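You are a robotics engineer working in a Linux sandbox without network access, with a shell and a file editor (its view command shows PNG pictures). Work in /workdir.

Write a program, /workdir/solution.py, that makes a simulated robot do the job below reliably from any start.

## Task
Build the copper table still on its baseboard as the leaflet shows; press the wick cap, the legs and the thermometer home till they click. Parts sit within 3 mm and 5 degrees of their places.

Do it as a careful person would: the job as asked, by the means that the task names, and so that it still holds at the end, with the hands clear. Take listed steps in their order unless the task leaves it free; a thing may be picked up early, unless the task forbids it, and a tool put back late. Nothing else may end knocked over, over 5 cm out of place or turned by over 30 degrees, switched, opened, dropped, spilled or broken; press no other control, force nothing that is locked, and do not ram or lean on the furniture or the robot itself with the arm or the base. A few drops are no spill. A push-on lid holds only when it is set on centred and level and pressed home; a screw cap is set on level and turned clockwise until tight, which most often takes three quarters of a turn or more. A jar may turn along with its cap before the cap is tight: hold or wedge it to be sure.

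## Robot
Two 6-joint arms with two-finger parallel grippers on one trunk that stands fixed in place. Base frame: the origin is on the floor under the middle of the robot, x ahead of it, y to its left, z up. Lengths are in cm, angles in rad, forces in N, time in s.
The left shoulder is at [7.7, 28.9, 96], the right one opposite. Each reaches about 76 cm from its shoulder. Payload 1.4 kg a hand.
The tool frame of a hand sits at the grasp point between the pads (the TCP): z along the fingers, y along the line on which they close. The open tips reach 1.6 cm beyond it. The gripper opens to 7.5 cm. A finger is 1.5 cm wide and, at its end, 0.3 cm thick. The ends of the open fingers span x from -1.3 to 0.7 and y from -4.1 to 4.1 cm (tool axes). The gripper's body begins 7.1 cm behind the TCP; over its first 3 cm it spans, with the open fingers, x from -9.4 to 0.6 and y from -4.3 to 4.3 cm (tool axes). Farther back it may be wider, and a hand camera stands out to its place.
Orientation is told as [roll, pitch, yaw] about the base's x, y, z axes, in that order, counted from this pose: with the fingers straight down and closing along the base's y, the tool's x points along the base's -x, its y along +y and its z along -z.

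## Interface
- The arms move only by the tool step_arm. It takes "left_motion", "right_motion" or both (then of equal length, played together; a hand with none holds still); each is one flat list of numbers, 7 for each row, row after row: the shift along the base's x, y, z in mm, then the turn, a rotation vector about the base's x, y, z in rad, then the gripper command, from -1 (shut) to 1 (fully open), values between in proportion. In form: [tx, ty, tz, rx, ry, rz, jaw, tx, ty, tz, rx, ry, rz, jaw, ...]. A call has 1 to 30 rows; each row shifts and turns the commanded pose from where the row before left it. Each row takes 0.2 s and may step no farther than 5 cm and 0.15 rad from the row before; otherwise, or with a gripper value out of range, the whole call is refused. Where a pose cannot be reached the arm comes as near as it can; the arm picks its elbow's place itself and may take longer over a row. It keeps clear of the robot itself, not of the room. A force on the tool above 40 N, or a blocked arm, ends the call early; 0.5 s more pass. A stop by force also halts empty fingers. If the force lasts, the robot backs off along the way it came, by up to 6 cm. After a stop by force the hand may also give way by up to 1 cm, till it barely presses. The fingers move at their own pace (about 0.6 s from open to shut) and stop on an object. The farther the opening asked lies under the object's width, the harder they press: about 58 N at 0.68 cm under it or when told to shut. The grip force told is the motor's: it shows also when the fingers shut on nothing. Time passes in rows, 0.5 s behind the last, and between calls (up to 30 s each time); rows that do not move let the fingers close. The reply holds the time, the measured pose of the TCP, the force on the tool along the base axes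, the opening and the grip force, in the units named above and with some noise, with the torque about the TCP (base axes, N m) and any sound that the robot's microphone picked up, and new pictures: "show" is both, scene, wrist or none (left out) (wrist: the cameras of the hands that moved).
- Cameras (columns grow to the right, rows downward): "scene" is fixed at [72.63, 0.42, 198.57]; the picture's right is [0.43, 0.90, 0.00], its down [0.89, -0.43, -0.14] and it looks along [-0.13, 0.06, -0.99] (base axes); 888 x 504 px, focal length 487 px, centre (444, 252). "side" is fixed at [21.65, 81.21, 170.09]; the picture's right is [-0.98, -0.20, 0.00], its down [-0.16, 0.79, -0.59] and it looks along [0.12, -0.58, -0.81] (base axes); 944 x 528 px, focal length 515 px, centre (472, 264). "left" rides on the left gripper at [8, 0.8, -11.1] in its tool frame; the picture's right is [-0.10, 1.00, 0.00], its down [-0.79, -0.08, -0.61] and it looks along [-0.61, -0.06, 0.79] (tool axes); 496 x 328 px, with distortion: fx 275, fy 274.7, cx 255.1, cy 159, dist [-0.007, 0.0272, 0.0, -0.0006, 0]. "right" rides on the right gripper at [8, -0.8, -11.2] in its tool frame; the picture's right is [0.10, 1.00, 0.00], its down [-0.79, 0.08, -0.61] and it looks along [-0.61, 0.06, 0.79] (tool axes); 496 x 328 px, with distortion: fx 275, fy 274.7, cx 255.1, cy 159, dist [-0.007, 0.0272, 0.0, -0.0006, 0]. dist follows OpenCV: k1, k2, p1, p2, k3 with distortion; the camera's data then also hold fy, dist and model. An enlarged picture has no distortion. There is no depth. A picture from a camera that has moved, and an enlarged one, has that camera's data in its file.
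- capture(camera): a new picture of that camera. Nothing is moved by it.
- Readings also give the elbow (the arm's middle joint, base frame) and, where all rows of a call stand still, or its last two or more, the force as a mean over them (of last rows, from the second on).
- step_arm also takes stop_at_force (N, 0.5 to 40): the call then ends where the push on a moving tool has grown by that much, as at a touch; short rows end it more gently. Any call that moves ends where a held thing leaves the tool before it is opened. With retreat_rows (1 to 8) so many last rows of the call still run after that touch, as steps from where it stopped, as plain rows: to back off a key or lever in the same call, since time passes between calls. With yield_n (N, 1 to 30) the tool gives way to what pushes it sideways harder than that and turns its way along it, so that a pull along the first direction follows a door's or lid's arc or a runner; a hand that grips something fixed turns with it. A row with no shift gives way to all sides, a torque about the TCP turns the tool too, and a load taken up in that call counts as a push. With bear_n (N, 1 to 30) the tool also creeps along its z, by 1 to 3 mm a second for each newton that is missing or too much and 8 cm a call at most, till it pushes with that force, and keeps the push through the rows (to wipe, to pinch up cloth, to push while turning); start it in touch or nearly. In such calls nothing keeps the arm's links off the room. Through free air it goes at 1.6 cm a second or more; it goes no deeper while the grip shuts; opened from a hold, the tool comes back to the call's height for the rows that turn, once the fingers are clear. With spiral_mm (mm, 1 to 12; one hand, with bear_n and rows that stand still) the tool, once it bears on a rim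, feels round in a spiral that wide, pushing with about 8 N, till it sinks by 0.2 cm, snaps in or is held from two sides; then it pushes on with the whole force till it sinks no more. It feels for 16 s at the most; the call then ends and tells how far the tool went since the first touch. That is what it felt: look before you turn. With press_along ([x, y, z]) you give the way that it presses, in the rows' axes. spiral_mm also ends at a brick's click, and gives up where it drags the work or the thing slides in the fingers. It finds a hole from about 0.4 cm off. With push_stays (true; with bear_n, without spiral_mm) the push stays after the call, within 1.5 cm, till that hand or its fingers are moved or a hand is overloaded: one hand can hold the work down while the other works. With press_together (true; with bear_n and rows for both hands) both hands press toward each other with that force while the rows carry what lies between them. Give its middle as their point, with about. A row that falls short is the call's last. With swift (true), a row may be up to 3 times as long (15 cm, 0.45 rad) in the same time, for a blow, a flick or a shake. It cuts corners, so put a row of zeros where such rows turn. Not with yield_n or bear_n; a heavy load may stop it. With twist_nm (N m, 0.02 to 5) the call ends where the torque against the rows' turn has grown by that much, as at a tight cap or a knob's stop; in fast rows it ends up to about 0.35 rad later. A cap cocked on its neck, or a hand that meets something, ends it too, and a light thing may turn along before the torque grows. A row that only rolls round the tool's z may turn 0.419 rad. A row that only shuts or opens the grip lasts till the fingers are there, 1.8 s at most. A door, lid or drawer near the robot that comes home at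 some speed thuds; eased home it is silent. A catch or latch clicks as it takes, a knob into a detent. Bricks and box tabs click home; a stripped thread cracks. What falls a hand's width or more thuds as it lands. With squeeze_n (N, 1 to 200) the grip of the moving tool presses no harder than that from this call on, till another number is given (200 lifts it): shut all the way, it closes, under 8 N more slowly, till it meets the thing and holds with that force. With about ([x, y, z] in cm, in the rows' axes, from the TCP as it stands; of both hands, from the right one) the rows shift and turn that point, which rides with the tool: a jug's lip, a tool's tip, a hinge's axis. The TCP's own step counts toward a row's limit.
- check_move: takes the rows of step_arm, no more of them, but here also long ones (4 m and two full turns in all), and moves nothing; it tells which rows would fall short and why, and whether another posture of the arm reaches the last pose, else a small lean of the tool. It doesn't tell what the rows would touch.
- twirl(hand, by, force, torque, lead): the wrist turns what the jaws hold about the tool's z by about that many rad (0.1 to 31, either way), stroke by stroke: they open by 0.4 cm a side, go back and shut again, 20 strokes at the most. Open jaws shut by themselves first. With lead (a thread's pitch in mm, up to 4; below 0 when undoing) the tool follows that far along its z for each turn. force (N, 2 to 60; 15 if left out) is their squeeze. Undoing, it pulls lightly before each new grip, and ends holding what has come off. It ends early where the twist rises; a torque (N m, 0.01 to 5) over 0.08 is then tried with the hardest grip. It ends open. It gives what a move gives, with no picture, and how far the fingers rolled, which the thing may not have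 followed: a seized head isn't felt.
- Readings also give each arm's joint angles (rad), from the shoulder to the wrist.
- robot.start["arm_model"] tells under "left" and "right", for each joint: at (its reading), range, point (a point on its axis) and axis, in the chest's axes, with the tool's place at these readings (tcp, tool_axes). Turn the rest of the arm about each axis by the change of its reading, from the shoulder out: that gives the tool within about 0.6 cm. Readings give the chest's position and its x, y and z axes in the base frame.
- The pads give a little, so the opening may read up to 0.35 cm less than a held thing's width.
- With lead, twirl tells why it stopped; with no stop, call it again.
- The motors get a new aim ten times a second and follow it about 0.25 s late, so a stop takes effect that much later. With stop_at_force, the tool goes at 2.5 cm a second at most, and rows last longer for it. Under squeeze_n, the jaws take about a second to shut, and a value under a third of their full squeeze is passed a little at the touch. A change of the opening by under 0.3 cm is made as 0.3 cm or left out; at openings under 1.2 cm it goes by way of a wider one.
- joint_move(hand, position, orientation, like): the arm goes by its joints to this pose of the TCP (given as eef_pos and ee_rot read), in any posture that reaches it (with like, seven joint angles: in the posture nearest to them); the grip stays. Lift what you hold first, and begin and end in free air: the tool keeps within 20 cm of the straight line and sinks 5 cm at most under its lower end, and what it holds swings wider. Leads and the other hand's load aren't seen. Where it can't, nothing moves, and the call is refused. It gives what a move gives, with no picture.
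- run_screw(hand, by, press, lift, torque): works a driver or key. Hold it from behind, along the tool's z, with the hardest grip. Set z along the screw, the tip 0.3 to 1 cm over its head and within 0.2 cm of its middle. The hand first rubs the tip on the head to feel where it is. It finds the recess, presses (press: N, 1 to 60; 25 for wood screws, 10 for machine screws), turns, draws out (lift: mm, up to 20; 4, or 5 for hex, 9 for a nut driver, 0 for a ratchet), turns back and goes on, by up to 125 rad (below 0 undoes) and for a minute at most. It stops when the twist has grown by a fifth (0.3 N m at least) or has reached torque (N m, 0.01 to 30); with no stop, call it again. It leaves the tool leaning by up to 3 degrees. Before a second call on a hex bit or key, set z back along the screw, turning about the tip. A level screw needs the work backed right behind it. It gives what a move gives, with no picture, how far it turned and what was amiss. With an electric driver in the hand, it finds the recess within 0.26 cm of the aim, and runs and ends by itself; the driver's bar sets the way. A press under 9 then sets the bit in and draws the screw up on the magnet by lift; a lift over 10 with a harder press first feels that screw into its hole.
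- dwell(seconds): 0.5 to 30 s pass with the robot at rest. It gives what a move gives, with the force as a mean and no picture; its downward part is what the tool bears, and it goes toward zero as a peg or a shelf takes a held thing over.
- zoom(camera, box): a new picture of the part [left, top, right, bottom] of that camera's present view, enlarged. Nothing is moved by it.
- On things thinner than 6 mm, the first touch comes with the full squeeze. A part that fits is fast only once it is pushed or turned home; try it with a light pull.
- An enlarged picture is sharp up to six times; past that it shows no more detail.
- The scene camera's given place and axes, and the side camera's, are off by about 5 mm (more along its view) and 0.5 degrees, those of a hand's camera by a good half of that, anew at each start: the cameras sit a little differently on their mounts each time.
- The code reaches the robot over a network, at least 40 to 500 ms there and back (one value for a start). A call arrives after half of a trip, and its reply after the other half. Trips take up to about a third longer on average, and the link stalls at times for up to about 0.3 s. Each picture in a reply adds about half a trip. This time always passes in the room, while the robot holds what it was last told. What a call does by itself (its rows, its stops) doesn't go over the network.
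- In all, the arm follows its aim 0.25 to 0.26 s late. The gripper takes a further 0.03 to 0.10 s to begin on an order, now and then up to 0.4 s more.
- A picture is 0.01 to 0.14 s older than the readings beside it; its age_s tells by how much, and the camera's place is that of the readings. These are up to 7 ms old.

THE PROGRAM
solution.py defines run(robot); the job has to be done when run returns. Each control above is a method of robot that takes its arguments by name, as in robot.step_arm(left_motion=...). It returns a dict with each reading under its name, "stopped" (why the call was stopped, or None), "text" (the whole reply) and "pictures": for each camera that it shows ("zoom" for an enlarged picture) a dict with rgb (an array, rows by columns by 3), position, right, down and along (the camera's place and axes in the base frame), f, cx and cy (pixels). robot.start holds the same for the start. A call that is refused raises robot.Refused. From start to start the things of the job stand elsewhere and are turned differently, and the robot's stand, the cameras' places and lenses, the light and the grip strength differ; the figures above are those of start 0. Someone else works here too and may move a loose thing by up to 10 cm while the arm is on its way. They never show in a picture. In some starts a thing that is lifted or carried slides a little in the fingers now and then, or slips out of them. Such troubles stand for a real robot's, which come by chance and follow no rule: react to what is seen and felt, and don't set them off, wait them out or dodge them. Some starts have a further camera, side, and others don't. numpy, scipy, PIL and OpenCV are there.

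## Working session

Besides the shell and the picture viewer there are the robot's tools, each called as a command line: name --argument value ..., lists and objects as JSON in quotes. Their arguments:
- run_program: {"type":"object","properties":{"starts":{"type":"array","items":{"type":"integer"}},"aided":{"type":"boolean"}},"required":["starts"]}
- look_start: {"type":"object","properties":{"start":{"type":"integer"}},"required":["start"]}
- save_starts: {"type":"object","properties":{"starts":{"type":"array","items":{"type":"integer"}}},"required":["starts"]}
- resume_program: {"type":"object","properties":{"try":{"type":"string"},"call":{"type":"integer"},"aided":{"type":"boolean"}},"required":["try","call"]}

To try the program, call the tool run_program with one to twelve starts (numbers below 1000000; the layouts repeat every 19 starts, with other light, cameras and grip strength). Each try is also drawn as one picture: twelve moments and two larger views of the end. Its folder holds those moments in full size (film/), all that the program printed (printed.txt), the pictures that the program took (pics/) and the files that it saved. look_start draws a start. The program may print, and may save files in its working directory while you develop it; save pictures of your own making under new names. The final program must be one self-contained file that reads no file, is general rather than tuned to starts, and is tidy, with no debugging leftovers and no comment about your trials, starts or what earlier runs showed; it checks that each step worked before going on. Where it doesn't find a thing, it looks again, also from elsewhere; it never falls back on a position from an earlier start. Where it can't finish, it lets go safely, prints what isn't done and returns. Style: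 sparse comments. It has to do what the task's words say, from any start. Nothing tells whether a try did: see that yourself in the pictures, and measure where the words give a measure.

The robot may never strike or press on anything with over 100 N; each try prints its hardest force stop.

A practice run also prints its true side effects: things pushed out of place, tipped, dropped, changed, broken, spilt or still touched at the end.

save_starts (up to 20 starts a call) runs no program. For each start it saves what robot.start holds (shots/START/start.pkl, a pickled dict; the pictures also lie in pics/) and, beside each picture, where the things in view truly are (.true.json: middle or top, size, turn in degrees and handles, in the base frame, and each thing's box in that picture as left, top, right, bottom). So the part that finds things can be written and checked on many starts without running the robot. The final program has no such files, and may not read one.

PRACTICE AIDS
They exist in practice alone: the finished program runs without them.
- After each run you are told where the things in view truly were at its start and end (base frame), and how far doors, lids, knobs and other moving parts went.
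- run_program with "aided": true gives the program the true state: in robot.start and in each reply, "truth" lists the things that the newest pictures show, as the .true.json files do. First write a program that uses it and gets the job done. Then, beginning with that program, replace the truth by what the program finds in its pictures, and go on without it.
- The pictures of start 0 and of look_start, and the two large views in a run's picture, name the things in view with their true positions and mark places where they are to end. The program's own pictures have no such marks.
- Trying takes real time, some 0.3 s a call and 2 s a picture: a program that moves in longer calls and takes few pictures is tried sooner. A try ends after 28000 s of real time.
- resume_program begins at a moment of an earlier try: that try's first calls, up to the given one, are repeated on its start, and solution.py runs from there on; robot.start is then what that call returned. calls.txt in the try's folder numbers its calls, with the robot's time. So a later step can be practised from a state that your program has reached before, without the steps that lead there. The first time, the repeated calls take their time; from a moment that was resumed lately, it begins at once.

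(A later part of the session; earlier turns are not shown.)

```bash
cd /workdir; cat src/k_job.py | sed -n 1,330p
```

```text
# ---------------------------------------------------------------- the job

class Job(Cell):
    def __init__(self, robot):
        super().__init__(robot)
        self.parts, self.sockets = [body for kind in KIT for body in self.things if body.kind == kind], {}

    def goal(self, part):
        kit = KIT[part.kind]
        T = pose(apply(self.named(kit.on).T, kit.at), self.board.T[:3, :3]) @ pose([*self.sockets.get(part, (0, 0)), 0])
        funnel = self.named("coil")
        if part.kind == "head" and self.board.bears(funnel):
            T = shifted(T, (self.named("sieve").centre - T[:3, 3]) * [0.5, 0.5, 0])
            T = T @ spin(np.clip(heading(apply(inv(T) @ funnel.T, 9 * EZ)), -2 * DEG, 2 * DEG))
        return T

    def home(self, part):
        kit = KIT[part.kind]
        if not (part.sure and part.parent is self.named(kit.on)):
            return False
        if kit.click:
            return part.clicked
        off = inv(self.goal(part)) @ part.T
        turn = 0 if kit.turns == 36 else wrap(heading(off[:, 0]), 2 * np.pi / kit.turns)
        return norm(off[:3, 3]) < 0.3 and off[2, 2] > np.cos(4.5 * DEG) and abs(turn) < 4.5 * DEG

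    @contextlib.contextmanager
    def foreseen(self, part):
        """For a while, things stand as they will when a part's turn has come."""
        before = [(p, p.parent, p.local) for p in self.parts[:self.parts.index(part)] if not self.board.bears(p)]
        for p, _, _ in before:
            p.put(self.goal(p), self.named(KIT[p.kind].on))
        yield self.goal(part)
        for p, parent, local in before:
            p.parent, p.local = parent, local

    def demands(self, part, T):
        """How far a part has to rise to come free of a place, and how hard it is pressed there."""
        kit = KIT[part.kind]
        seated = norm((T - self.goal(part))[:2, 3]) < 1.5
        return (kit.gates[0] + 1.5, kit.click) if seated else (3, 0)

    def options(self, T, held, room, wanted=(True, True), push=0):
        G, widths, _ = held
        return np.array([effort(arm, room, T @ G, opening(widths)[:, None], w, push) for arm, w in zip(self.arms, wanted)])

    def room(self, part, T):
        return Room(solids(self.besides(part)) + [(part.shape, T)])

    def unseen(self, part, T, hands):
        """For each tool pose, how much more of a part is hidden from the hand's camera than need be."""
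        eyes, points = (hands @ self.arms[0].mount)[:, :3, 3], apply(T, part.shape.points)
        hidden = np.mean([np.any([shape.hides(To, eyes, p) for shape, To in solids(self.besides(part))], 0)
                          for p in points[::len(points) // 6]], 0)
        return np.maximum(hidden - hidden.min(initial=1) - 0.25, 0)

    def choose(self, part, start, goal):
        """The cost, arm, hold and width that take a part from one pose to another."""
        G, widths, costs = held = holds_between(part, start, goal)
        here, there, turns, (rise, push) = self.room(part, start), self.room(part, goal), KIT[part.kind].turns, self.demands(part, goal)
        pick = self.options(start, held, here, np.isfinite(best_turn(self.options(goal, held, None), turns)))
        put, handy = self.options(goal, held, there, np.isfinite(best_turn(pick, turns)), push), np.isfinite(pick).any(0)
        pick[:, handy] += 4 * self.unseen(part, start, start @ G[handy])
        for _ in range(60):
            total = pick + best_turn(put, turns) + costs[:, None]
            a, h, t = np.unravel_index(np.argmin(total), total.shape)
            if np.isinf(total[a, h, t]):
                break
            same = np.arange(t, t + 36, 36 // turns) % 36
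            u, arm, width = same[np.argmin(put[a, h, same])], self.arms[a], opening(widths[h])
            if way_out(arm, here, start @ G[h, t], width, self.demands(part, start)[0]) is None:
                pick[a, h, t] = np.inf
            elif way_out(arm, there, goal @ G[h, u], width, rise) is None:
                put[a, h, u] = np.inf
            else:
                return Plan(total[a, h, t], arm, G[h, t], widths[h])
        return NO_PLAN

    def free_places(self, part, flat):
        """Poses in which a part can be set down between the other things, and how cramped each is."""
        yaws = [0] if KIT[part.kind].turns == 36 and flat[2, 2] > 0.95 else np.arange(12) * 30 * DEG
        if part.kind == "ring" and self.named("rest").sure and flat[2, 3] > TABLE + 1.5:
            return shifted(self.named("rest").T, 1.8 * EZ) @ spin(yaws), 0 * yaws
        others = np.concatenate([apply(b.T, b.shape.points) for b in self.besides(part)])[:, :2]
        radius = norm(apply(flat, part.shape.points)[:, :2], axis=1).max()
        spots = np.reshape(np.mgrid[20:75:3.0, -55:56:3.0], (2, -1)).T
        clear = np.where(within(self.corners, spots, -radius - 3), cKDTree(others).query(spots)[0] - radius, 0)
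        spots, clear = spots[clear > 1.5], clear[clear > 1.5]
        places = np.array([pose([*p, 0]) @ spin(yaw) @ flat for p in spots for yaw in yaws]).reshape(-1, 4, 4)
        return places, np.repeat(0.25 * np.maximum(5 - clear, 0), len(yaws))

    def detour(self, part, flat, goal):
        """The best way to a goal with a new grip on the table between: its cost, the first plan and that place."""
        G, _, costs = held = holds_between(part, part.T, flat)
        places, rough = self.free_places(part, flat)
        with self.foreseen(part):
            last = self.options(goal, held, self.room(part, goal), push=self.demands(part, goal)[1])
        upright = (np.abs((flat @ G)[..., 2, 1]) < 0.1) & ((flat @ G)[..., 2, 2] < -0.5)
        for end in self.options(part.T, held, self.room(part, part.T)), last:
            known = np.where(upright, best_turn(end, KIT[part.kind].turns) + costs[:, None], np.inf)
            least = np.full(len(places), np.inf)
            for arm, cost in zip(self.arms, known):
                ok = np.isfinite(cost)
                for hold, c in list(zip(G[ok], cost[ok]))[::ok.sum() // 150 + 1]:
                    least = np.minimum(least, c + effort(arm, None, places @ hold, 0))
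            rough = rough + least
        best = (np.inf, NO_PLAN, None)
        for _ in range(12):
            if not np.isfinite(rough).any() or rough.min() + 0.5 > best[0]:
                break
            T = places[np.argmin(rough)]
            rough = rough + 1.5 * (norm(places[:, :3, 3] - T[:3, 3], axis=1) < 7) * (places[:, :3, 2] @ T[:3, 2] > 0.8)
            first = self.choose(part, part.T, T)
            if first.arm:
                with self.foreseen(part):
                    best = min(best, (first.cost + self.choose(part, T, goal).cost, first, T), key=lambda way: way[0])
        return best

    def next_move(self, part):
        """The plan for a part, and the place on the table where it is to be gripped anew, if it needs one."""
        goal, flats = self.goal(part), as_set_down(part.kind)
        plan = self.choose(part, part.T, goal)
        if plan.cost < 3.5:
            return plan, None
        places, cramped = self.free_places(part, flats[0])
        handy = places[np.argsort(cramped + 0.1 * norm(np.abs(places[:, :2, 3]) - [38, 22], axis=1))[:1]]
        for end, flat in [(goal, flat) for flat in flats] + [(end, flat) for end in handy for flat in flats[1:]]:
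            cost, first, place = self.detour(part, flat, end)
            if cost + 0.5 < plan.cost:
                return first, place
            if plan.arm:
                return plan, None
        raise Mishap("neither hand can bring the %s to its place" % part.kind)

    def spot(self, arm, part, shift, turn):
        """Measures a part that stands or lies with a hand's camera."""
        view = arm.look(part.centre, part.shape.radius + 2 * shift + 0.5)
        F = pose(part.centre)
        fit = seek([view], [(part.shape, inv(F) @ part.T)], F, doubt_at_rest(part.T, shift, turn), self.hiding(arm, part))
        if fit.score < CLEAR * part.faint:
            part.sure = False
            raise Mishap("the %s is not where it was" % part.kind)
        part.put(fit.T @ inv(F) @ part.T)

    def take(self, part, plan):
        (arm, G, width), rise, planned = plan[1:], self.demands(part, part.T)[0], part.T
        back = way_out(arm, self.room(part, part.T), part.T @ G, opening(width), rise)
        arm.jaw = opening(width)
        self.travel(arm, arm.solve(shifted(part.T @ G, back))[0])
        self.spot(arm, part, 0.5, 3)
        if KIT[part.kind].turns == 36:
            G = spin(-heading((inv(planned) @ part.T)[:, 0])) @ G
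        if self.room(part, part.T).gaps(arm, arm.solve(part.T @ G)[0], opening(width)).min() < -0.15:
            raise Mishap("there is less room round the %s than it seemed" % part.kind)
        arm.reach(shifted(part.T @ G, back), 0.3, 1)
        arm.reach(part.T @ G, 0.2, 2)
        self.spot(arm, part, 0.15, 1)
        arm.reach(part.T @ G, 0.12, 5)
        if norm(gap(arm.T, part.T @ G)[:3]) > 0.6:
            raise Mishap("the %s hand does not get to the %s" % (arm.name, part.kind))
        ground = apply(part.T, part.shape.cloud)[:, 2].min() if part.kind == "leg" else TABLE
        if width < 2.5 and balls(arm, arm.q, width)[:, 2].min() < ground + 0.5:
            arm.lower(0.3, 0.15)
        arm.grip(0, squeeze_n=KIT[part.kind].squeeze)
        if abs(arm.width + 0.12 - width) > min(0.45, 0.5 * width):
            part.sure = False
            arm.grip(opening(width))
            raise Mishap("the fingers have not closed on the %s" % part.kind)
        held = inv(arm.T) @ part.T
        held = shifted(held, -EY * apply(held @ G, PAD)[1])
        if part.kind == "leg":
            pinch = apply(held, apply(G, PAD) * EZ) * [1, 0, 1]
            held = pose(pinch, rot(swing(held[:3, 2], held[:3, 2] * [1, 0, 1]))) @ shifted(held, -pinch)
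        part.parent, part.local, part.width = arm, held, arm.width
        arm.load, arm.refuge = part, None
        arm.reach(shifted(arm.T, rise * EZ), 0.6, 2)
        self.gauge(arm, [arm.look(part.centre, part.shape.radius + 2)], 0.25, 4)

    def gauge(self, arm, views, shift, turn):
        """Measures how a part sits in the fingers; tells whether it is seen there."""
        part, F, wide = arm.load, arm.T @ pose(PAD), turn >= 3
        prior = belief([shift, min(shift, 0.1), shift], [min(turn / 2, 2), turn, min(turn / 2, 2)], F[:3, :3])
        thin = part.kind == "leg"
        if thin and len(views) == 1:
            # One picture tells neither the depth nor the swing of so thin a thing.
            turn, prior = 0, prior + belief([9, 9, 0.15], 1.2, rot(swing(EZ, part.centre - views[0].eye)))
        hiding = solids(self.besides(part)) + screens(arm, len(views) == 1)
        if part.kind == "cooler" and wide:
            part.put(respun(views, part, hiding), arm)
        group = [(part.shape, inv(F) @ part.T)]
        swung = list(F @ pose(R=rot(np.outer(np.arange(-4, 5) / 2 * turn * DEG, EY)))) if turn > 5 else None
        fit = seek(views, group, F, prior, hiding, swung)
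        if wide and (fit.score < 0.45 or thin):
            down, most = unit(-F[2, :3] * [1, 0, 1]), 70 if turn and fit.score < 0.45 else 0
            slid = [F @ pose(R=rot(a * DEG * EY)) @ pose(d * down) for a in range(-most, most + 1, 7) for d in np.arange(-1, 3.1, 0.5)]
            rivals = [seek(views, group, T, prior, hiding) for view in views for T in likeliest(view, group, slid, hiding, 0.7, 4)]
            rivals = [rival for rival in rivals if rival.score > fit.score + 0.04 and (thin or rival.total > fit.total)]
            fit = max([fit, *rivals], key=lambda rival: merit(rival) + 3 * (rival is fit))
        seen = fit.score > 0.24 * part.faint
        if seen:
            part.put(fit.T @ inv(F) @ part.T, arm)
        return seen

    def measure(self, arm, watcher, goal, wide=False):
        """The shift and turn that would take the part in the hand to the goal."""
        part = arm.load
        focus, radius = part.centre - EZ, part.shape.radius + (4 if wide else 2)
        own, across = (self.register(camera, focus, radius) for camera in (arm, watcher))
        views, both, slide = [across], own.tied and across.tied, (0.3, 3) if wide else (0.15, 1.5)
        if not both:
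            seen = self.gauge(arm, [own], *slide)
            views += [self.register(camera, focus, radius + 2) for camera in self.fixed if camera is not watcher]
        if not any(view.tied for view in (own, *views)):
            raise Mishap("the still is not where it was")
        # The hand's own camera tells little along its line of sight.
        F = pose(part.centre)
        prior = belief([0.03, 0.03, 0.25], 0.2, rot(swing(EZ, part.centre - own.eye))) if own.tied else belief(0.25, 0.7)
        move = seek([v for v in views if v.tied], [(part.shape, inv(F) @ part.T)], F, prior, self.hiding(watcher, part)).T @ inv(F)
        arm.drift, own.T = move @ arm.drift, move @ own.T
        if both:
            seen = self.gauge(arm, [own, across], *slide)
        if not seen:
            raise Mishap("the %s is not seen in the fingers" % part.kind)
        return gap(part.T, goal)

    def aim(self, arm, goal):
        """The goal, turned to suit the arm that holds the part, and the way out for its fingers, if there are any."""
        part = arm.load
        goals, (rise, push) = goal @ TURNS[::36 // KIT[part.kind].turns], self.demands(part, goal)
        room, width = self.room(part, goal), opening(arm.width)
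        cost = effort(arm, room, goals @ inv(part.local), width, push=push)
        for i in np.argsort(cost)[:np.isfinite(cost).sum()]:
            back = way_out(arm, room, goals[i] @ inv(part.local), width, rise)
            if back is not None:
                return goals[i], back

    def carry(self, arm, goal):
        """Brings the part in the hand over a place, allowing for any slide on the way."""
        part = arm.load
        for _ in range(3):
            aimed, held = self.aim(arm, goal), part.local
            if not aimed:
                raise Mishap("the %s cannot be set in as it is held" % part.kind)
            turned, back = aimed
            self.travel(arm, arm.solve(shifted(turned, self.demands(part, goal)[0] * EZ) @ inv(held))[0])
            self.gauge(arm, [arm.look(part.centre, part.shape.radius + 2)], 0.4, 8)
            if norm(gap(held, part.local) * [1, 1, 1, 8, 8, 8]) < 0.6:
                break
        return turned, back

    def post(self, arm, goal):
        """Brings the other hand's camera to where it sees the part and its seat from the side."""
        part, watcher, (rise, push) = arm.load, self.other(arm), self.demands(arm.load, goal)
        T, placed = goal @ inv(part.local), shifted(goal, KIT[part.kind].gates[0] * EZ)
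        q, focus = arm.solve(T)[0], placed[:3, 3] + 0.5 * EZ
        postures, eyes = vantages(watcher, Room(solids(self.besides()), arm, q), focus, (24, 31, 39, 48))
        for busy in *arm.solve(shifted(T, np.array([rise * EZ, -4.5 * T[:3, 2]])))[0], arm.pressing(q, push):
            ok = Room([], arm, busy).gaps(watcher, postures, watcher.jaw).min(-1) > 1.5
            postures, eyes = postures[ok], eyes[ok]
        hiding = solids(self.besides(part)) + screens(arm, False, arm.solve(placed @ inv(part.local))[0])
        own = unit(focus - (T @ arm.mount)[:3, 3])
        return watcher if self.watch(watcher, postures, eyes, part, placed, focus, own, hiding) else self.fixed[-1]

    def enter(self, arm, watcher, goal):
        """Lines the part up as it glides down to each opening, and lowers it; tells whether it went into the last."""
        part, kit = arm.load, KIT[arm.load.kind]
        for gate in kit.gates:
            high = (part.T - goal)[2, 3] - gate
            if high > 1.3 and not arm.lower(high - 1, 0.7):
                return False
            for i, hover in enumerate((0.6, 0.4, 0.3, 0.25, 0.25, 0.25)):
                arm.trim(shifted(goal, (gate + hover) * EZ) @ inv(part.local), part.local[:3, 3])
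                d = self.measure(arm, watcher, goal)
                if norm(d[:2]) < kit.play * (0.7 + 0.15 * i) and norm(d[3:5 + (kit.turns < 36)]) < 1.2 * DEG:
                    break
            if norm(d[:2]) > 0.3:
                return False
        arm.lower((part.T - goal)[2, 3], 0.4)
        for _ in range(2):
            d = self.measure(arm, watcher, goal)
            if -d[2] < kit.gates[-1] - 0.25:
                return norm(d[:2]) < 0.4
            arm.bear(arm.T, 3)
        return False

    def press(self, arm, watcher, goal, sway):
        """Bears on the part, in ever firmer strokes if it is one that clicks; tells whether it is home."""
        part, click, heard = arm.load, KIT[arm.load.kind].click, self.link.clicks
        T = shifted(goal, (part.T - goal)[:3, 3] * [1, 1, 0.5]) @ inv(part.local)
        with contextlib.suppress(Mishap):
            arm.bear(T, 3)
            borne = (part.T - goal)[2, 3] > -0.45
            for force in range(click - 4, 31, 5) if click and borne else ():
                T = shifted(T, EZ * (arm.T - T)[2, 3] / 2)
                if self.link.clicks > heard or not arm.stroke(T, force, sway):
                    break
            arm.bear(arm.T, 0)
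            arm.relax()
        if click and self.link.clicks > heard:
            part.put(goal, arm)
            return True
        return abs(self.measure(arm, watcher, goal)[2]) < min(0.55 * KIT[part.kind].gates[-1], 0.5) and not click

    def release(self, arm, back, parent=None):
        part, width = arm.load, opening(arm.width)
        arm.line(arm.T)
        part.put(part.T, parent)
        part.clarity, arm.load, arm.refuge = 0, None, shifted(arm.T, back)
        arm.grip(width)
        arm.reach(arm.refuge, 0.6, 1)

    def set_down(self, arm, place):
        part = arm.load
        place, back = self.carry(arm, place)
        arm.reach(shifted(place, 3 * EZ) @ inv(part.local), 0.2, 2)
        arm.lower(3.6, 0.4)
        self.release(arm, back)
        part.put(grounded(part.shape, shifted(place, (part.T - place)[:3, 3] * [1, 1, 0]), 1.2))
        self.spot(arm, part, 0.4, 4)

    def put_aside(self, arm):
        """Sets the part in the hand down wherever its hold allows, if need be from a finger's width up."""
        part, ways = arm.load, []
        flats = as_set_down(part.kind)
        for flat in flats + [shifted(flat, EZ) for flat in flats] + [resting(part.kind, part.T[:3, :3])]:
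            places, cost = self.free_places(part, flat)
            cost = cost + effort(arm, None, places[:, None] @ TURNS[::max(3, 36 // KIT[part.kind].turns)] @ inv(part.local), 0).min(1)
            cost = cost + norm(places[:, :3, 3] - self.board.centre, axis=1) / 40
            for place in places[np.argsort(cost)[:np.isfinite(cost).sum()]][:60:3]:
```

```bash
cd /workdir; sed -n 330,460p src/k_job.py; cat src/h_survey.py
```

```text
            for place in places[np.argsort(cost)[:np.isfinite(cost).sum()]][:60:3]:
                if len(ways) < 6 and self.aim(arm, place):
                    with self.foreseen(part) as goal:
                        ways.append((self.choose(part, place, goal).cost, place))
            if ways:
                return self.set_down(arm, min(ways, key=lambda way: way[0])[1])
        raise Mishap("there is no place to set the %s down" % part.kind)

    def shift(self, part, plan, place):
        self.take(part, plan)
        self.set_down(plan.arm, place)
        self.park()

    def prepare(self, part):
        """Moves a part now if the still, once it is built up, would be in the way."""
        flat = as_set_down(part.kind)[0]
        with self.foreseen(part) as goal:
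            later = self.choose(part, part.T, goal).cost
            later = min(later, self.detour(part, flat, goal)[0]) if later > 3.5 else later
        if later > 3.5:
            cost, plan, place = self.detour(part, flat, goal)
            if cost + 1 < later:
                self.shift(part, plan, place)

    def fetch(self, part):
        """Takes a part in a hold that suits its seat, by way of other places on the table if need be."""
        for _ in range(4):
            plan, place = self.next_move(part)
            if place is None:
                return self.take(part, plan)
            self.shift(part, plan, place)
        raise Mishap("the %s does not come to lie handily" % part.kind)

    def seat(self, arm):
        part, kit = arm.load, KIT[arm.load.kind]
        goal, back = self.carry(arm, self.goal(part))
        for attempt in range(4):
            if attempt % 2 == 0:
                watcher = self.post(arm, goal)
            if norm(self.measure(arm, watcher, goal, True)[3:]) > 14 * DEG:
                raise Mishap("the %s has turned in the fingers" % part.kind)
            arm.reach(shifted(goal, (kit.gates[0] + 1) * EZ) @ inv(part.local), 0.2, 2)
            if self.enter(arm, watcher, goal) and any(self.press(arm, watcher, goal, sway) for sway in SWAYS.get(part.kind, [0])):
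                break
            arm.line(shifted(arm.T, (kit.gates[0] + 1.3 - (part.T - goal)[2, 3]) * EZ))
            self.other(arm).shunned.append(self.other(arm).q)
        else:
            raise Mishap("the %s does not go in" % part.kind)
        part.clicked, arm.shunned, self.other(arm).shunned = kit.click > 0, [], []
        self.release(arm, back, self.named(kit.on))
        views = [self.register(camera, part.centre, part.shape.radius + 2, part) for camera in self.arms + self.fixed]
        F, hiding = pose(part.centre), solids(self.besides(part)) + screens(arm, True)
        fit = seek([view for view in views if view.tied], [(part.shape, inv(F) @ part.T)], F, belief(0.2, 2), hiding)
        part.sure = fit.score > 0.25 * part.faint
        if part.sure:
            part.put(fit.T @ inv(F) @ part.T, part.parent)
        self.park(self.other(arm), arm)

    def recover(self):
        """Gets both hands clear after a mishap, and notes a part that has left the fingers."""
        for arm in self.arms:
            part = arm.load
            with contextlib.suppress(Mishap):
                arm.relax()
            if np.abs(PARK[arm.name] - arm.q).max() > 0.15:
                arm.shunned.append(arm.q)
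                with contextlib.suppress(Mishap):
                    arm.reach(shifted(arm.T, 2.5 * EZ) if arm.refuge is None else arm.refuge, 0.6, 1)
            if part and arm.width < part.width - min(0.6, 0.6 * part.width):
                part.put(shifted(as_set_down(part.kind)[0], part.centre * [1, 1, 0]))
                part.sure, arm.load, arm.jaw = False, None, OPEN
            arm.refuge = None

    def advance(self, part, failures):
        """One try at the next step."""
        for body in self.board, part:
            if body.local is None or self.calibrated and not body.sure:
                raise Mishap("the %s is not to be found" % body.kind)
        if not self.calibrated:
            self.calibrate()
            far_first = sorted(THIRDS, key=lambda p: -apply(self.board.T, [*p, 0])[0])
            self.sockets = dict(zip((p for p in self.parts if p.kind == "leg"), far_first))
            return
        for arm in self.arms:
            if arm.load and (arm.load is not part or failures % 2 == 0 or not self.aim(arm, self.goal(part))):
                self.put_aside(arm)
                self.park()
        if any(part.bears(p) and not p.clicked for p in self.parts if p is not part):
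            raise Mishap("the %s has shifted under the parts on it" % part.kind)
        if not isinstance(part.parent, Arm):
            if failures < 4 and part.kind in ("burner", "ring") and all(p.sure for p in self.parts):
                for later in self.parts[self.parts.index(part) + 1:]:
                    self.prepare(later)
            self.fetch(part)
        self.seat(part.parent)

    def build(self):
        """Works through the steps; gives the parts that are not in place."""
        tries = collections.Counter()
        while True:
            part = next((part for part in self.parts if not self.home(part)), self.board)
            tries[part] += 1
            if tries[part] > 12:
                break
            try:
                self.park()
                self.glance()
                self.search()
                part = next((part for part in self.parts if not self.home(part)), None)
                if part is None:
                    return []
                self.advance(part, tries[part] - 1)
            except Exception as setback:
                print("Trying again, as %s." % setback)
                self.recover()
        for arm in 3 * self.arms:
            try:
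                if arm.load:
                    self.put_aside(arm)
                self.park(arm)
            except Mishap:
                self.recover()
        return [part for part in self.parts if not self.home(part)]


def run(robot):
    left = Job(robot).build()
    print("Not in place: %s." % ", ".join(part.kind for part in left) if left else "The still is built.")

# ---------------------------------------------------------------- finding things on the table

# For each thing, the plainest first: a point in its thickest part, and a radius that it covers there from any side.
CORES = {"leaflet": ((0, 3, 5), 3.5), "baseboard": ((0, 0, 1.8), 5), "block": ((0, 0, 2), 2), "ring": ((0, 0, 0), 3),
         "boiler": ((0, 0, 4), 3), "head": ((0, 0, 3.3), 2.3), "cooler": ((0, 0, 7), 1.2), "sieve": ((0, 0, 1.8), 1.4),
         "burner": ((0, 0, 1.5), 1.4), "cap": ((0, 0, 1), 0.7), "coil": ((0, 0, 4.8), 0.8), "thermometer": ((0, 0, 5), 0.3),
         "leg": ((0, 0, 5), 0.25), "glass": ((0, 0, 2.3), 0), "rest": ((0, 0, 1), 3)}
SPANS = {"ring": 120, "rest": 180, "cooler": 360, "coil": 360}
ROUND = ("burner", "cap", "leg", "boiler", "sieve", "glass", "thermometer")
ON_SIDE = rot(90 * DEG * EY)


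def resting(kind, R):
    """The pose on the table with this turn, with the thing's core over the origin."""
    core = R @ CORES[kind][0]
    return pose([-core[0], -core[1], TABLE - (0 if R[2, 2] == 1 else (SHAPES[kind].cloud @ R[2]).min())], R)


def as_laid_out(kind):
    if kind == "coil":
        return [resting(kind, ON_SIDE @ rot(roll * EZ)) for roll in (0, np.pi)]
    if kind == "thermometer":
        return [resting(kind, rot(tilt * DEG * EY)) for tilt in (90, 99, 72)]
    return [shifted(resting(kind, np.eye(3)), EZ * (1.8 if kind == "ring" else 0))]


@functools.lru_cache
def as_fallen(kind):
    """All the poses in which a part can come to rest."""
    if kind == "ring":
        return [resting(kind, np.eye(3))]
    cloud, i = SHAPES[kind].cloud, np.arange(3000)
    z = 1 - (2 * i + 1) / len(i)
    ups = np.r_[[EZ, -EZ], np.c_[np.sqrt(1 - z * z) * np.cos(2.4 * i), np.sqrt(1 - z * z) * np.sin(2.4 * i), z]]
    height = -((cloud[ConvexHull(cloud).vertices] - cloud.mean(0)) @ ups.T).min(0)
    stable, kept = height <= height[cKDTree(ups).query(ups, 25)[1]].min(1), []
    for up in ups[stable][np.argsort(height[stable])]:
        alike = [abs(np.arccos(u[2]) - np.arccos(up[2])) < 0.25 if kind in ROUND + ("coil",) else u @ up > 0.9 for u in kept]
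        if not any(alike):
            kept.append(up)
    return [resting(kind, rot(np.pi * EX) if up[2] == -1 else rot(swing(up, EZ))) for up in kept[:5]]


def as_leaning(kind):
    rolls, step = {"head": (6, 20), "coil": (2, 15)}.get(kind, (1, 15))
    tilts = {"ring": range(15, 90, 15), "leg": (55, 75, 105, 125), "glass": (20, 70, 110)}.get(kind, range(15, 180, step))
    return [resting(kind, rot(tilt * DEG * EY) @ rot(roll * 2 * np.pi / rolls * EZ)) for tilt in tilts for roll in range(rolls)]


def grounded(shape, T, most):
    """The pose put down on the table or the baseboard, if it is that near."""
    high = apply(T, shape.cloud)[:, 2].min() - TABLE
    high -= BOARD_TOP * (high > 1.45)
    return shifted(T, -high * EZ) if high < most else T


def as_set_down(kind):
    """The poses in which a part may be left on the table, the handiest first."""
    return as_laid_out(kind)[:kind != "leg"] + [T for T in as_fallen(kind) if abs(T[2, 2]) < 0.6 or kind == "ring"][:2]


def doubt_at_rest(T, shift, turn):
    """The belief in the pose of a thing that stands, or lies and may have rolled."""
    if abs(T[2, 2]) > 0.97:
        return belief([shift, shift, 0.12], [0.6, 0.6, turn])
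    side = unit(np.cross(EZ, T[:3, 2]))
    doubt = belief([shift, shift, 0.15], [0.6, 4, turn], np.c_[np.cross(side, EZ), side, EZ])
    roll = np.r_[0, 0, 0, T[:3, 2]] * 6 * turn * DEG
    return np.linalg.inv(np.linalg.inv(doubt) + np.outer(roll, roll))


def merit(fit):
    return fit.total - 0.25 * fit.count


def refine(view, group, T, shift, turn, others):
    """The fit of a thing at rest near the pose T."""
    shape = group[0][0]
    F = pose(apply(T, shape.centre))
    L, near = inv(F) @ T, view.around(F[:3, 3], shape.radius + 2 + 3 * shift)
    fit = seek([near], [(s, L @ M) for s, M in group], F, doubt_at_rest(T, shift, turn), others)
    fit.T = fit.T @ L
    return fit


def best_spin(view, kind, T, others):
    """The fit of a nearly round thing in its best turn about its own axis."""
    shape, prior, half = SHAPES[kind], belief(0.1, [0.4, 0.4, 4], T[:3, :3]), SPANS[kind] / 2
    views = [view.around(apply(T, shape.centre), shape.radius + 3)]
    return max((Fit(views, [(shape, np.eye(4))], T @ spin(a * DEG), prior, others, (6, 3)) for a in np.arange(-half, half, 8)), key=merit)


def respun(views, part, others):
    """The pose of the cooler, turned about its axis if its spout clearly shows elsewhere."""
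    T, (can, spout) = part.T, map(Shape, part.shape.solids)
    prior, others = belief(0.05, [0.1, 0.1, 4], T[:3, :3]), [*others, (can, T)]
    fits = [Fit(views, [(spout, np.eye(4))], U, prior, others) for U in T @ spin(np.arange(-1, 71) * 5 * DEG)]
    best = max(fits, key=merit)
    return T @ spin(heading((inv(T) @ best.T)[:, 0])) if best.score > 0.42 and merit(best) > max(map(merit, fits[:3])) + 4 else T


def end_for_end(view, part, T, others):
    """The pose of a lying leg or glass, whose two ends are easily mistaken."""
    if part.kind not in ("leg", "glass") or abs(T[2, 2]) > 0.7:
        return T
    F, group = T @ pose(part.shape.centre), [(part.shape, pose(-part.shape.centre))]
    guesses = [F @ pose(d * EZ, rot(a * EX)) for a in (0, np.pi) for d in np.arange(-1.5, 1.6, 0.3)]
    return max((Fit([view], group, U, belief(0.1, 1), others, (6, 3)) for U in guesses), key=merit).T @ group[0][1]


def within(corners, P, margin):
    sides = ConvexHull(corners[:, :2]).equations
    return (P[..., :2] @ sides[:, :2].T + sides[:, 2]).max(-1) < margin


class Survey:
    """Searches a picture for things that stand out from the table's own colour."""

    def __init__(self, view):
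        self.view = view
        self.pixel = norm(view.on_plane(view.c, TABLE) - view.eye) / view.f
        self.flat = view.smaller(max(1, 0.15 / self.pixel))
        tint = np.diff(np.log(cv2.GaussianBlur(self.flat.rgb, (0, 0), 1) + 8.0), axis=2)
        uv = self.flat.project(np.reshape(np.mgrid[28:66, -50:51, TABLE:TABLE + 1], (3, -1)).T)
        samples = tint[tuple(uv[self.flat.holds(uv)].astype(int).T[::-1])]
        for _ in range(3):
            colour = np.median(samples, 0)
            samples = samples[norm(samples - colour, axis=1) <= np.percentile(norm(samples - colour, axis=1), 75)]
        bare = cv2.morphologyEx(np.uint8(norm(tint - colour, axis=2) < 0.11), cv2.MORPH_OPEN, np.ones((5, 5)))
        _, labels, stats, _ = cv2.connectedComponentsWithStats(bare)
        self.bare = labels == 1 + np.argmax(stats[1:, cv2.CC_STAT_AREA])
        corners = cv2.convexHull(np.argwhere(self.bare)[:, ::-1].astype(np.int32))
        self.inside = cv2.fillConvexPoly(np.zeros_like(bare), corners, 1) > 0
        self.corners = self.flat.on_plane(corners[:, 0], TABLE)

    def covered(self, things):
        mask = np.zeros(self.bare.shape, np.uint8)
        for shape, T in things:
            for solid in shape.solids:
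                for piece in solid.pieces():
                    if apply(inv(self.flat.T) @ T, piece)[:, 2].min() > 1:
                        cv2.fillConvexPoly(mask, cv2.convexHull(self.flat.project(apply(T, piece)).astype(np.int32)), 1)
        return cv2.dilate(mask, np.ones((5, 5))) > 0

    def known(self, others):
        return self.covered(others)

    def spots(self, radius, known, height, apart):
        """Places where a core of this radius may be."""
        depth = cv2.distanceTransform(np.uint8(~known & ~(self.bare & (radius > 0))), cv2.DIST_L2, 5)
        near = cv2.dilate(np.uint8(self.inside), np.ones((21, 21))) > 0
        uv = np.argwhere(near & (depth > 0))[::3, ::-1]
        P = self.flat.on_plane(uv, height)
        ok = depth[uv[:, 1], uv[:, 0]] * norm(P - self.flat.eye, axis=1) / self.flat.f >= radius
        P = P[ok & within(self.corners, P, 1.5) & (norm(P[:, :2] - [6, 0], axis=1) < 105)] * [1, 1, 0]
        spots = []
        while len(P):
            close = np.abs(P - P[0]).max(1) <= 2 * apart
            close &= np.abs(P - P[close].min(0)).max(1) <= 2 * apart
            spots.append((P[close].min(0) + P[close].max(0)) / 2)
            P = P[~close] if close.any() else P[1:]
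        return spots

    def find(self, kind, rests, others, extras=()):
        """The best fits of a thing anywhere on the table."""
        shape, known, found = SHAPES[kind], self.known(others), []
        group, pixel = [(shape, np.eye(4)), *extras], np.clip(shape.radius / 30, 0.15, 0.7)
        view, reach = self.view.smaller(max(1, pixel / self.pixel)), max(4, shape.radius / 2)
        window = int(reach / pixel) + 4
        free = np.pad(cv2.resize(np.float32(~known), tuple(view.size), interpolation=cv2.INTER_AREA), window)
        maps = [m * free for m in view.edge_maps(window)]
        for rest in rests:
            core, count = apply(rest, CORES[kind][0]), int(np.clip(2 * shape.radius / pixel, 24, 60))
            if kind in ROUND + ("ring",):
                count = int(count * norm(rest[2, :2])) + 1
            for spot in self.spots(CORES[kind][1], known, core[2], reach):
                guesses = pose(spot) @ spin(np.arange(count) * 2 * np.pi / count) @ rest
                for score, T, shift in hunt(view, maps, group, guesses, window)[:12]:
                    at = view.on_plane(view.project(spot + core) + shift, core[2])
                    found.append((score, shifted(T, at - spot - core)))
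        fits, tried = [], []
        for _, T in sorted(found, key=lambda c: -c[0]):
            if len(fits) < 6 and all(norm(gap(T, U) * [1, 1, 1, 3, 3, 3]) > 1.2 for U in tried) and self.stands_out(kind, T, known):
                tried.append(T)
                fits.append(refine(self.view, group, T, 2.5 * pixel, 5, others))
        if kind in SPANS:
            fits = sorted(fits, key=merit)[-3 if kind == "coil" else -1:]
            fits = [refine(self.view, group, best_spin(self.view, kind, fit.T, others).T, 0.2, 2, others) for fit in fits]
        return fits

    def stands_out(self, kind, T, known):
        """Whether a thing at this pose is on the table, and covers something that is not yet accounted for."""
        P = apply(T, SHAPES[kind].points)
        foot, uv = P[P[:, 2] < P[:, 2].min() + 1], self.flat.project(P)
        u, v = uv[self.flat.holds(uv)].astype(int).T
        odd = np.sum(self.inside[v, u] & ~self.bare[v, u] & ~known[v, u]) / len(P)
        plain = len(u) == len(P) and kind in ("glass", "cooler") and np.mean(known[v, u]) < 0.6
        if kind in ("leaflet", "baseboard") and self.bare[v, u].sum() > 0.15 * len(u):
            return False
        return plain and np.mean(within(self.corners, foot, 0.5)) > 0.9 or odd > 0.17


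class Changes(Survey):
    """Searches only where the picture shows colours that an earlier one did not have there or close by."""

    def __init__(self, view, before, after, lost, moved):
        super().__init__(view)
        now, then = (np.log(cv2.GaussianBlur(np.float32(v.rgb), (0, 0), 0.7) + 8) for v in (after, before))
        now, near = now - np.median(now - then, (0, 1)), np.ones((5, 5))
        excess = np.maximum(now - cv2.dilate(then, near), cv2.erode(then, near) - now)
        new, changed = (cv2.resize(norm(d, axis=2), self.bare.shape[::-1]) for d in (np.maximum(excess, 0), now - then))
        self.new = cv2.dilate(cv2.morphologyEx(np.uint8(new > 0.04), cv2.MORPH_OPEN, np.ones((3, 3))), np.ones((3, 3))) > 0
        self.new &= ~self.covered(moved)
        self.new |= self.covered([(shape, T) for shape, T in lost if self.share(changed > 0.08, apply(T, shape.points)) < 0.55])

    def share(self, mask, P):
        uv = self.flat.project(P)
        return mask[tuple(uv[self.flat.holds(uv)].astype(int).T[::-1])].sum() / max(len(P), 1)

    def known(self, others):
        return cv2.dilate(np.uint8(self.new), np.ones((7, 7))) == 0

    def spots(self, radius, *rest):
        return super().spots(0, *rest)

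    def stands_out(self, kind, T, known):
        return self.share(self.new, apply(T, SHAPES[kind].points)) > 0.4

    def support(self, shape, T, others):
        """How far (0 to 1) the changes bear out a part at this pose; a half where it would not show."""
        P = apply(T, shape.points)
        hidden = np.any([other.hides(To, P, self.view.eye) for other, To in others], 0) | ~self.flat.holds(self.flat.project(P))
        return np.average([self.share(self.new, P[~hidden]), 0.5], weights=[np.mean(~hidden), 0.02 + 0.2 * np.mean(hidden)])
```

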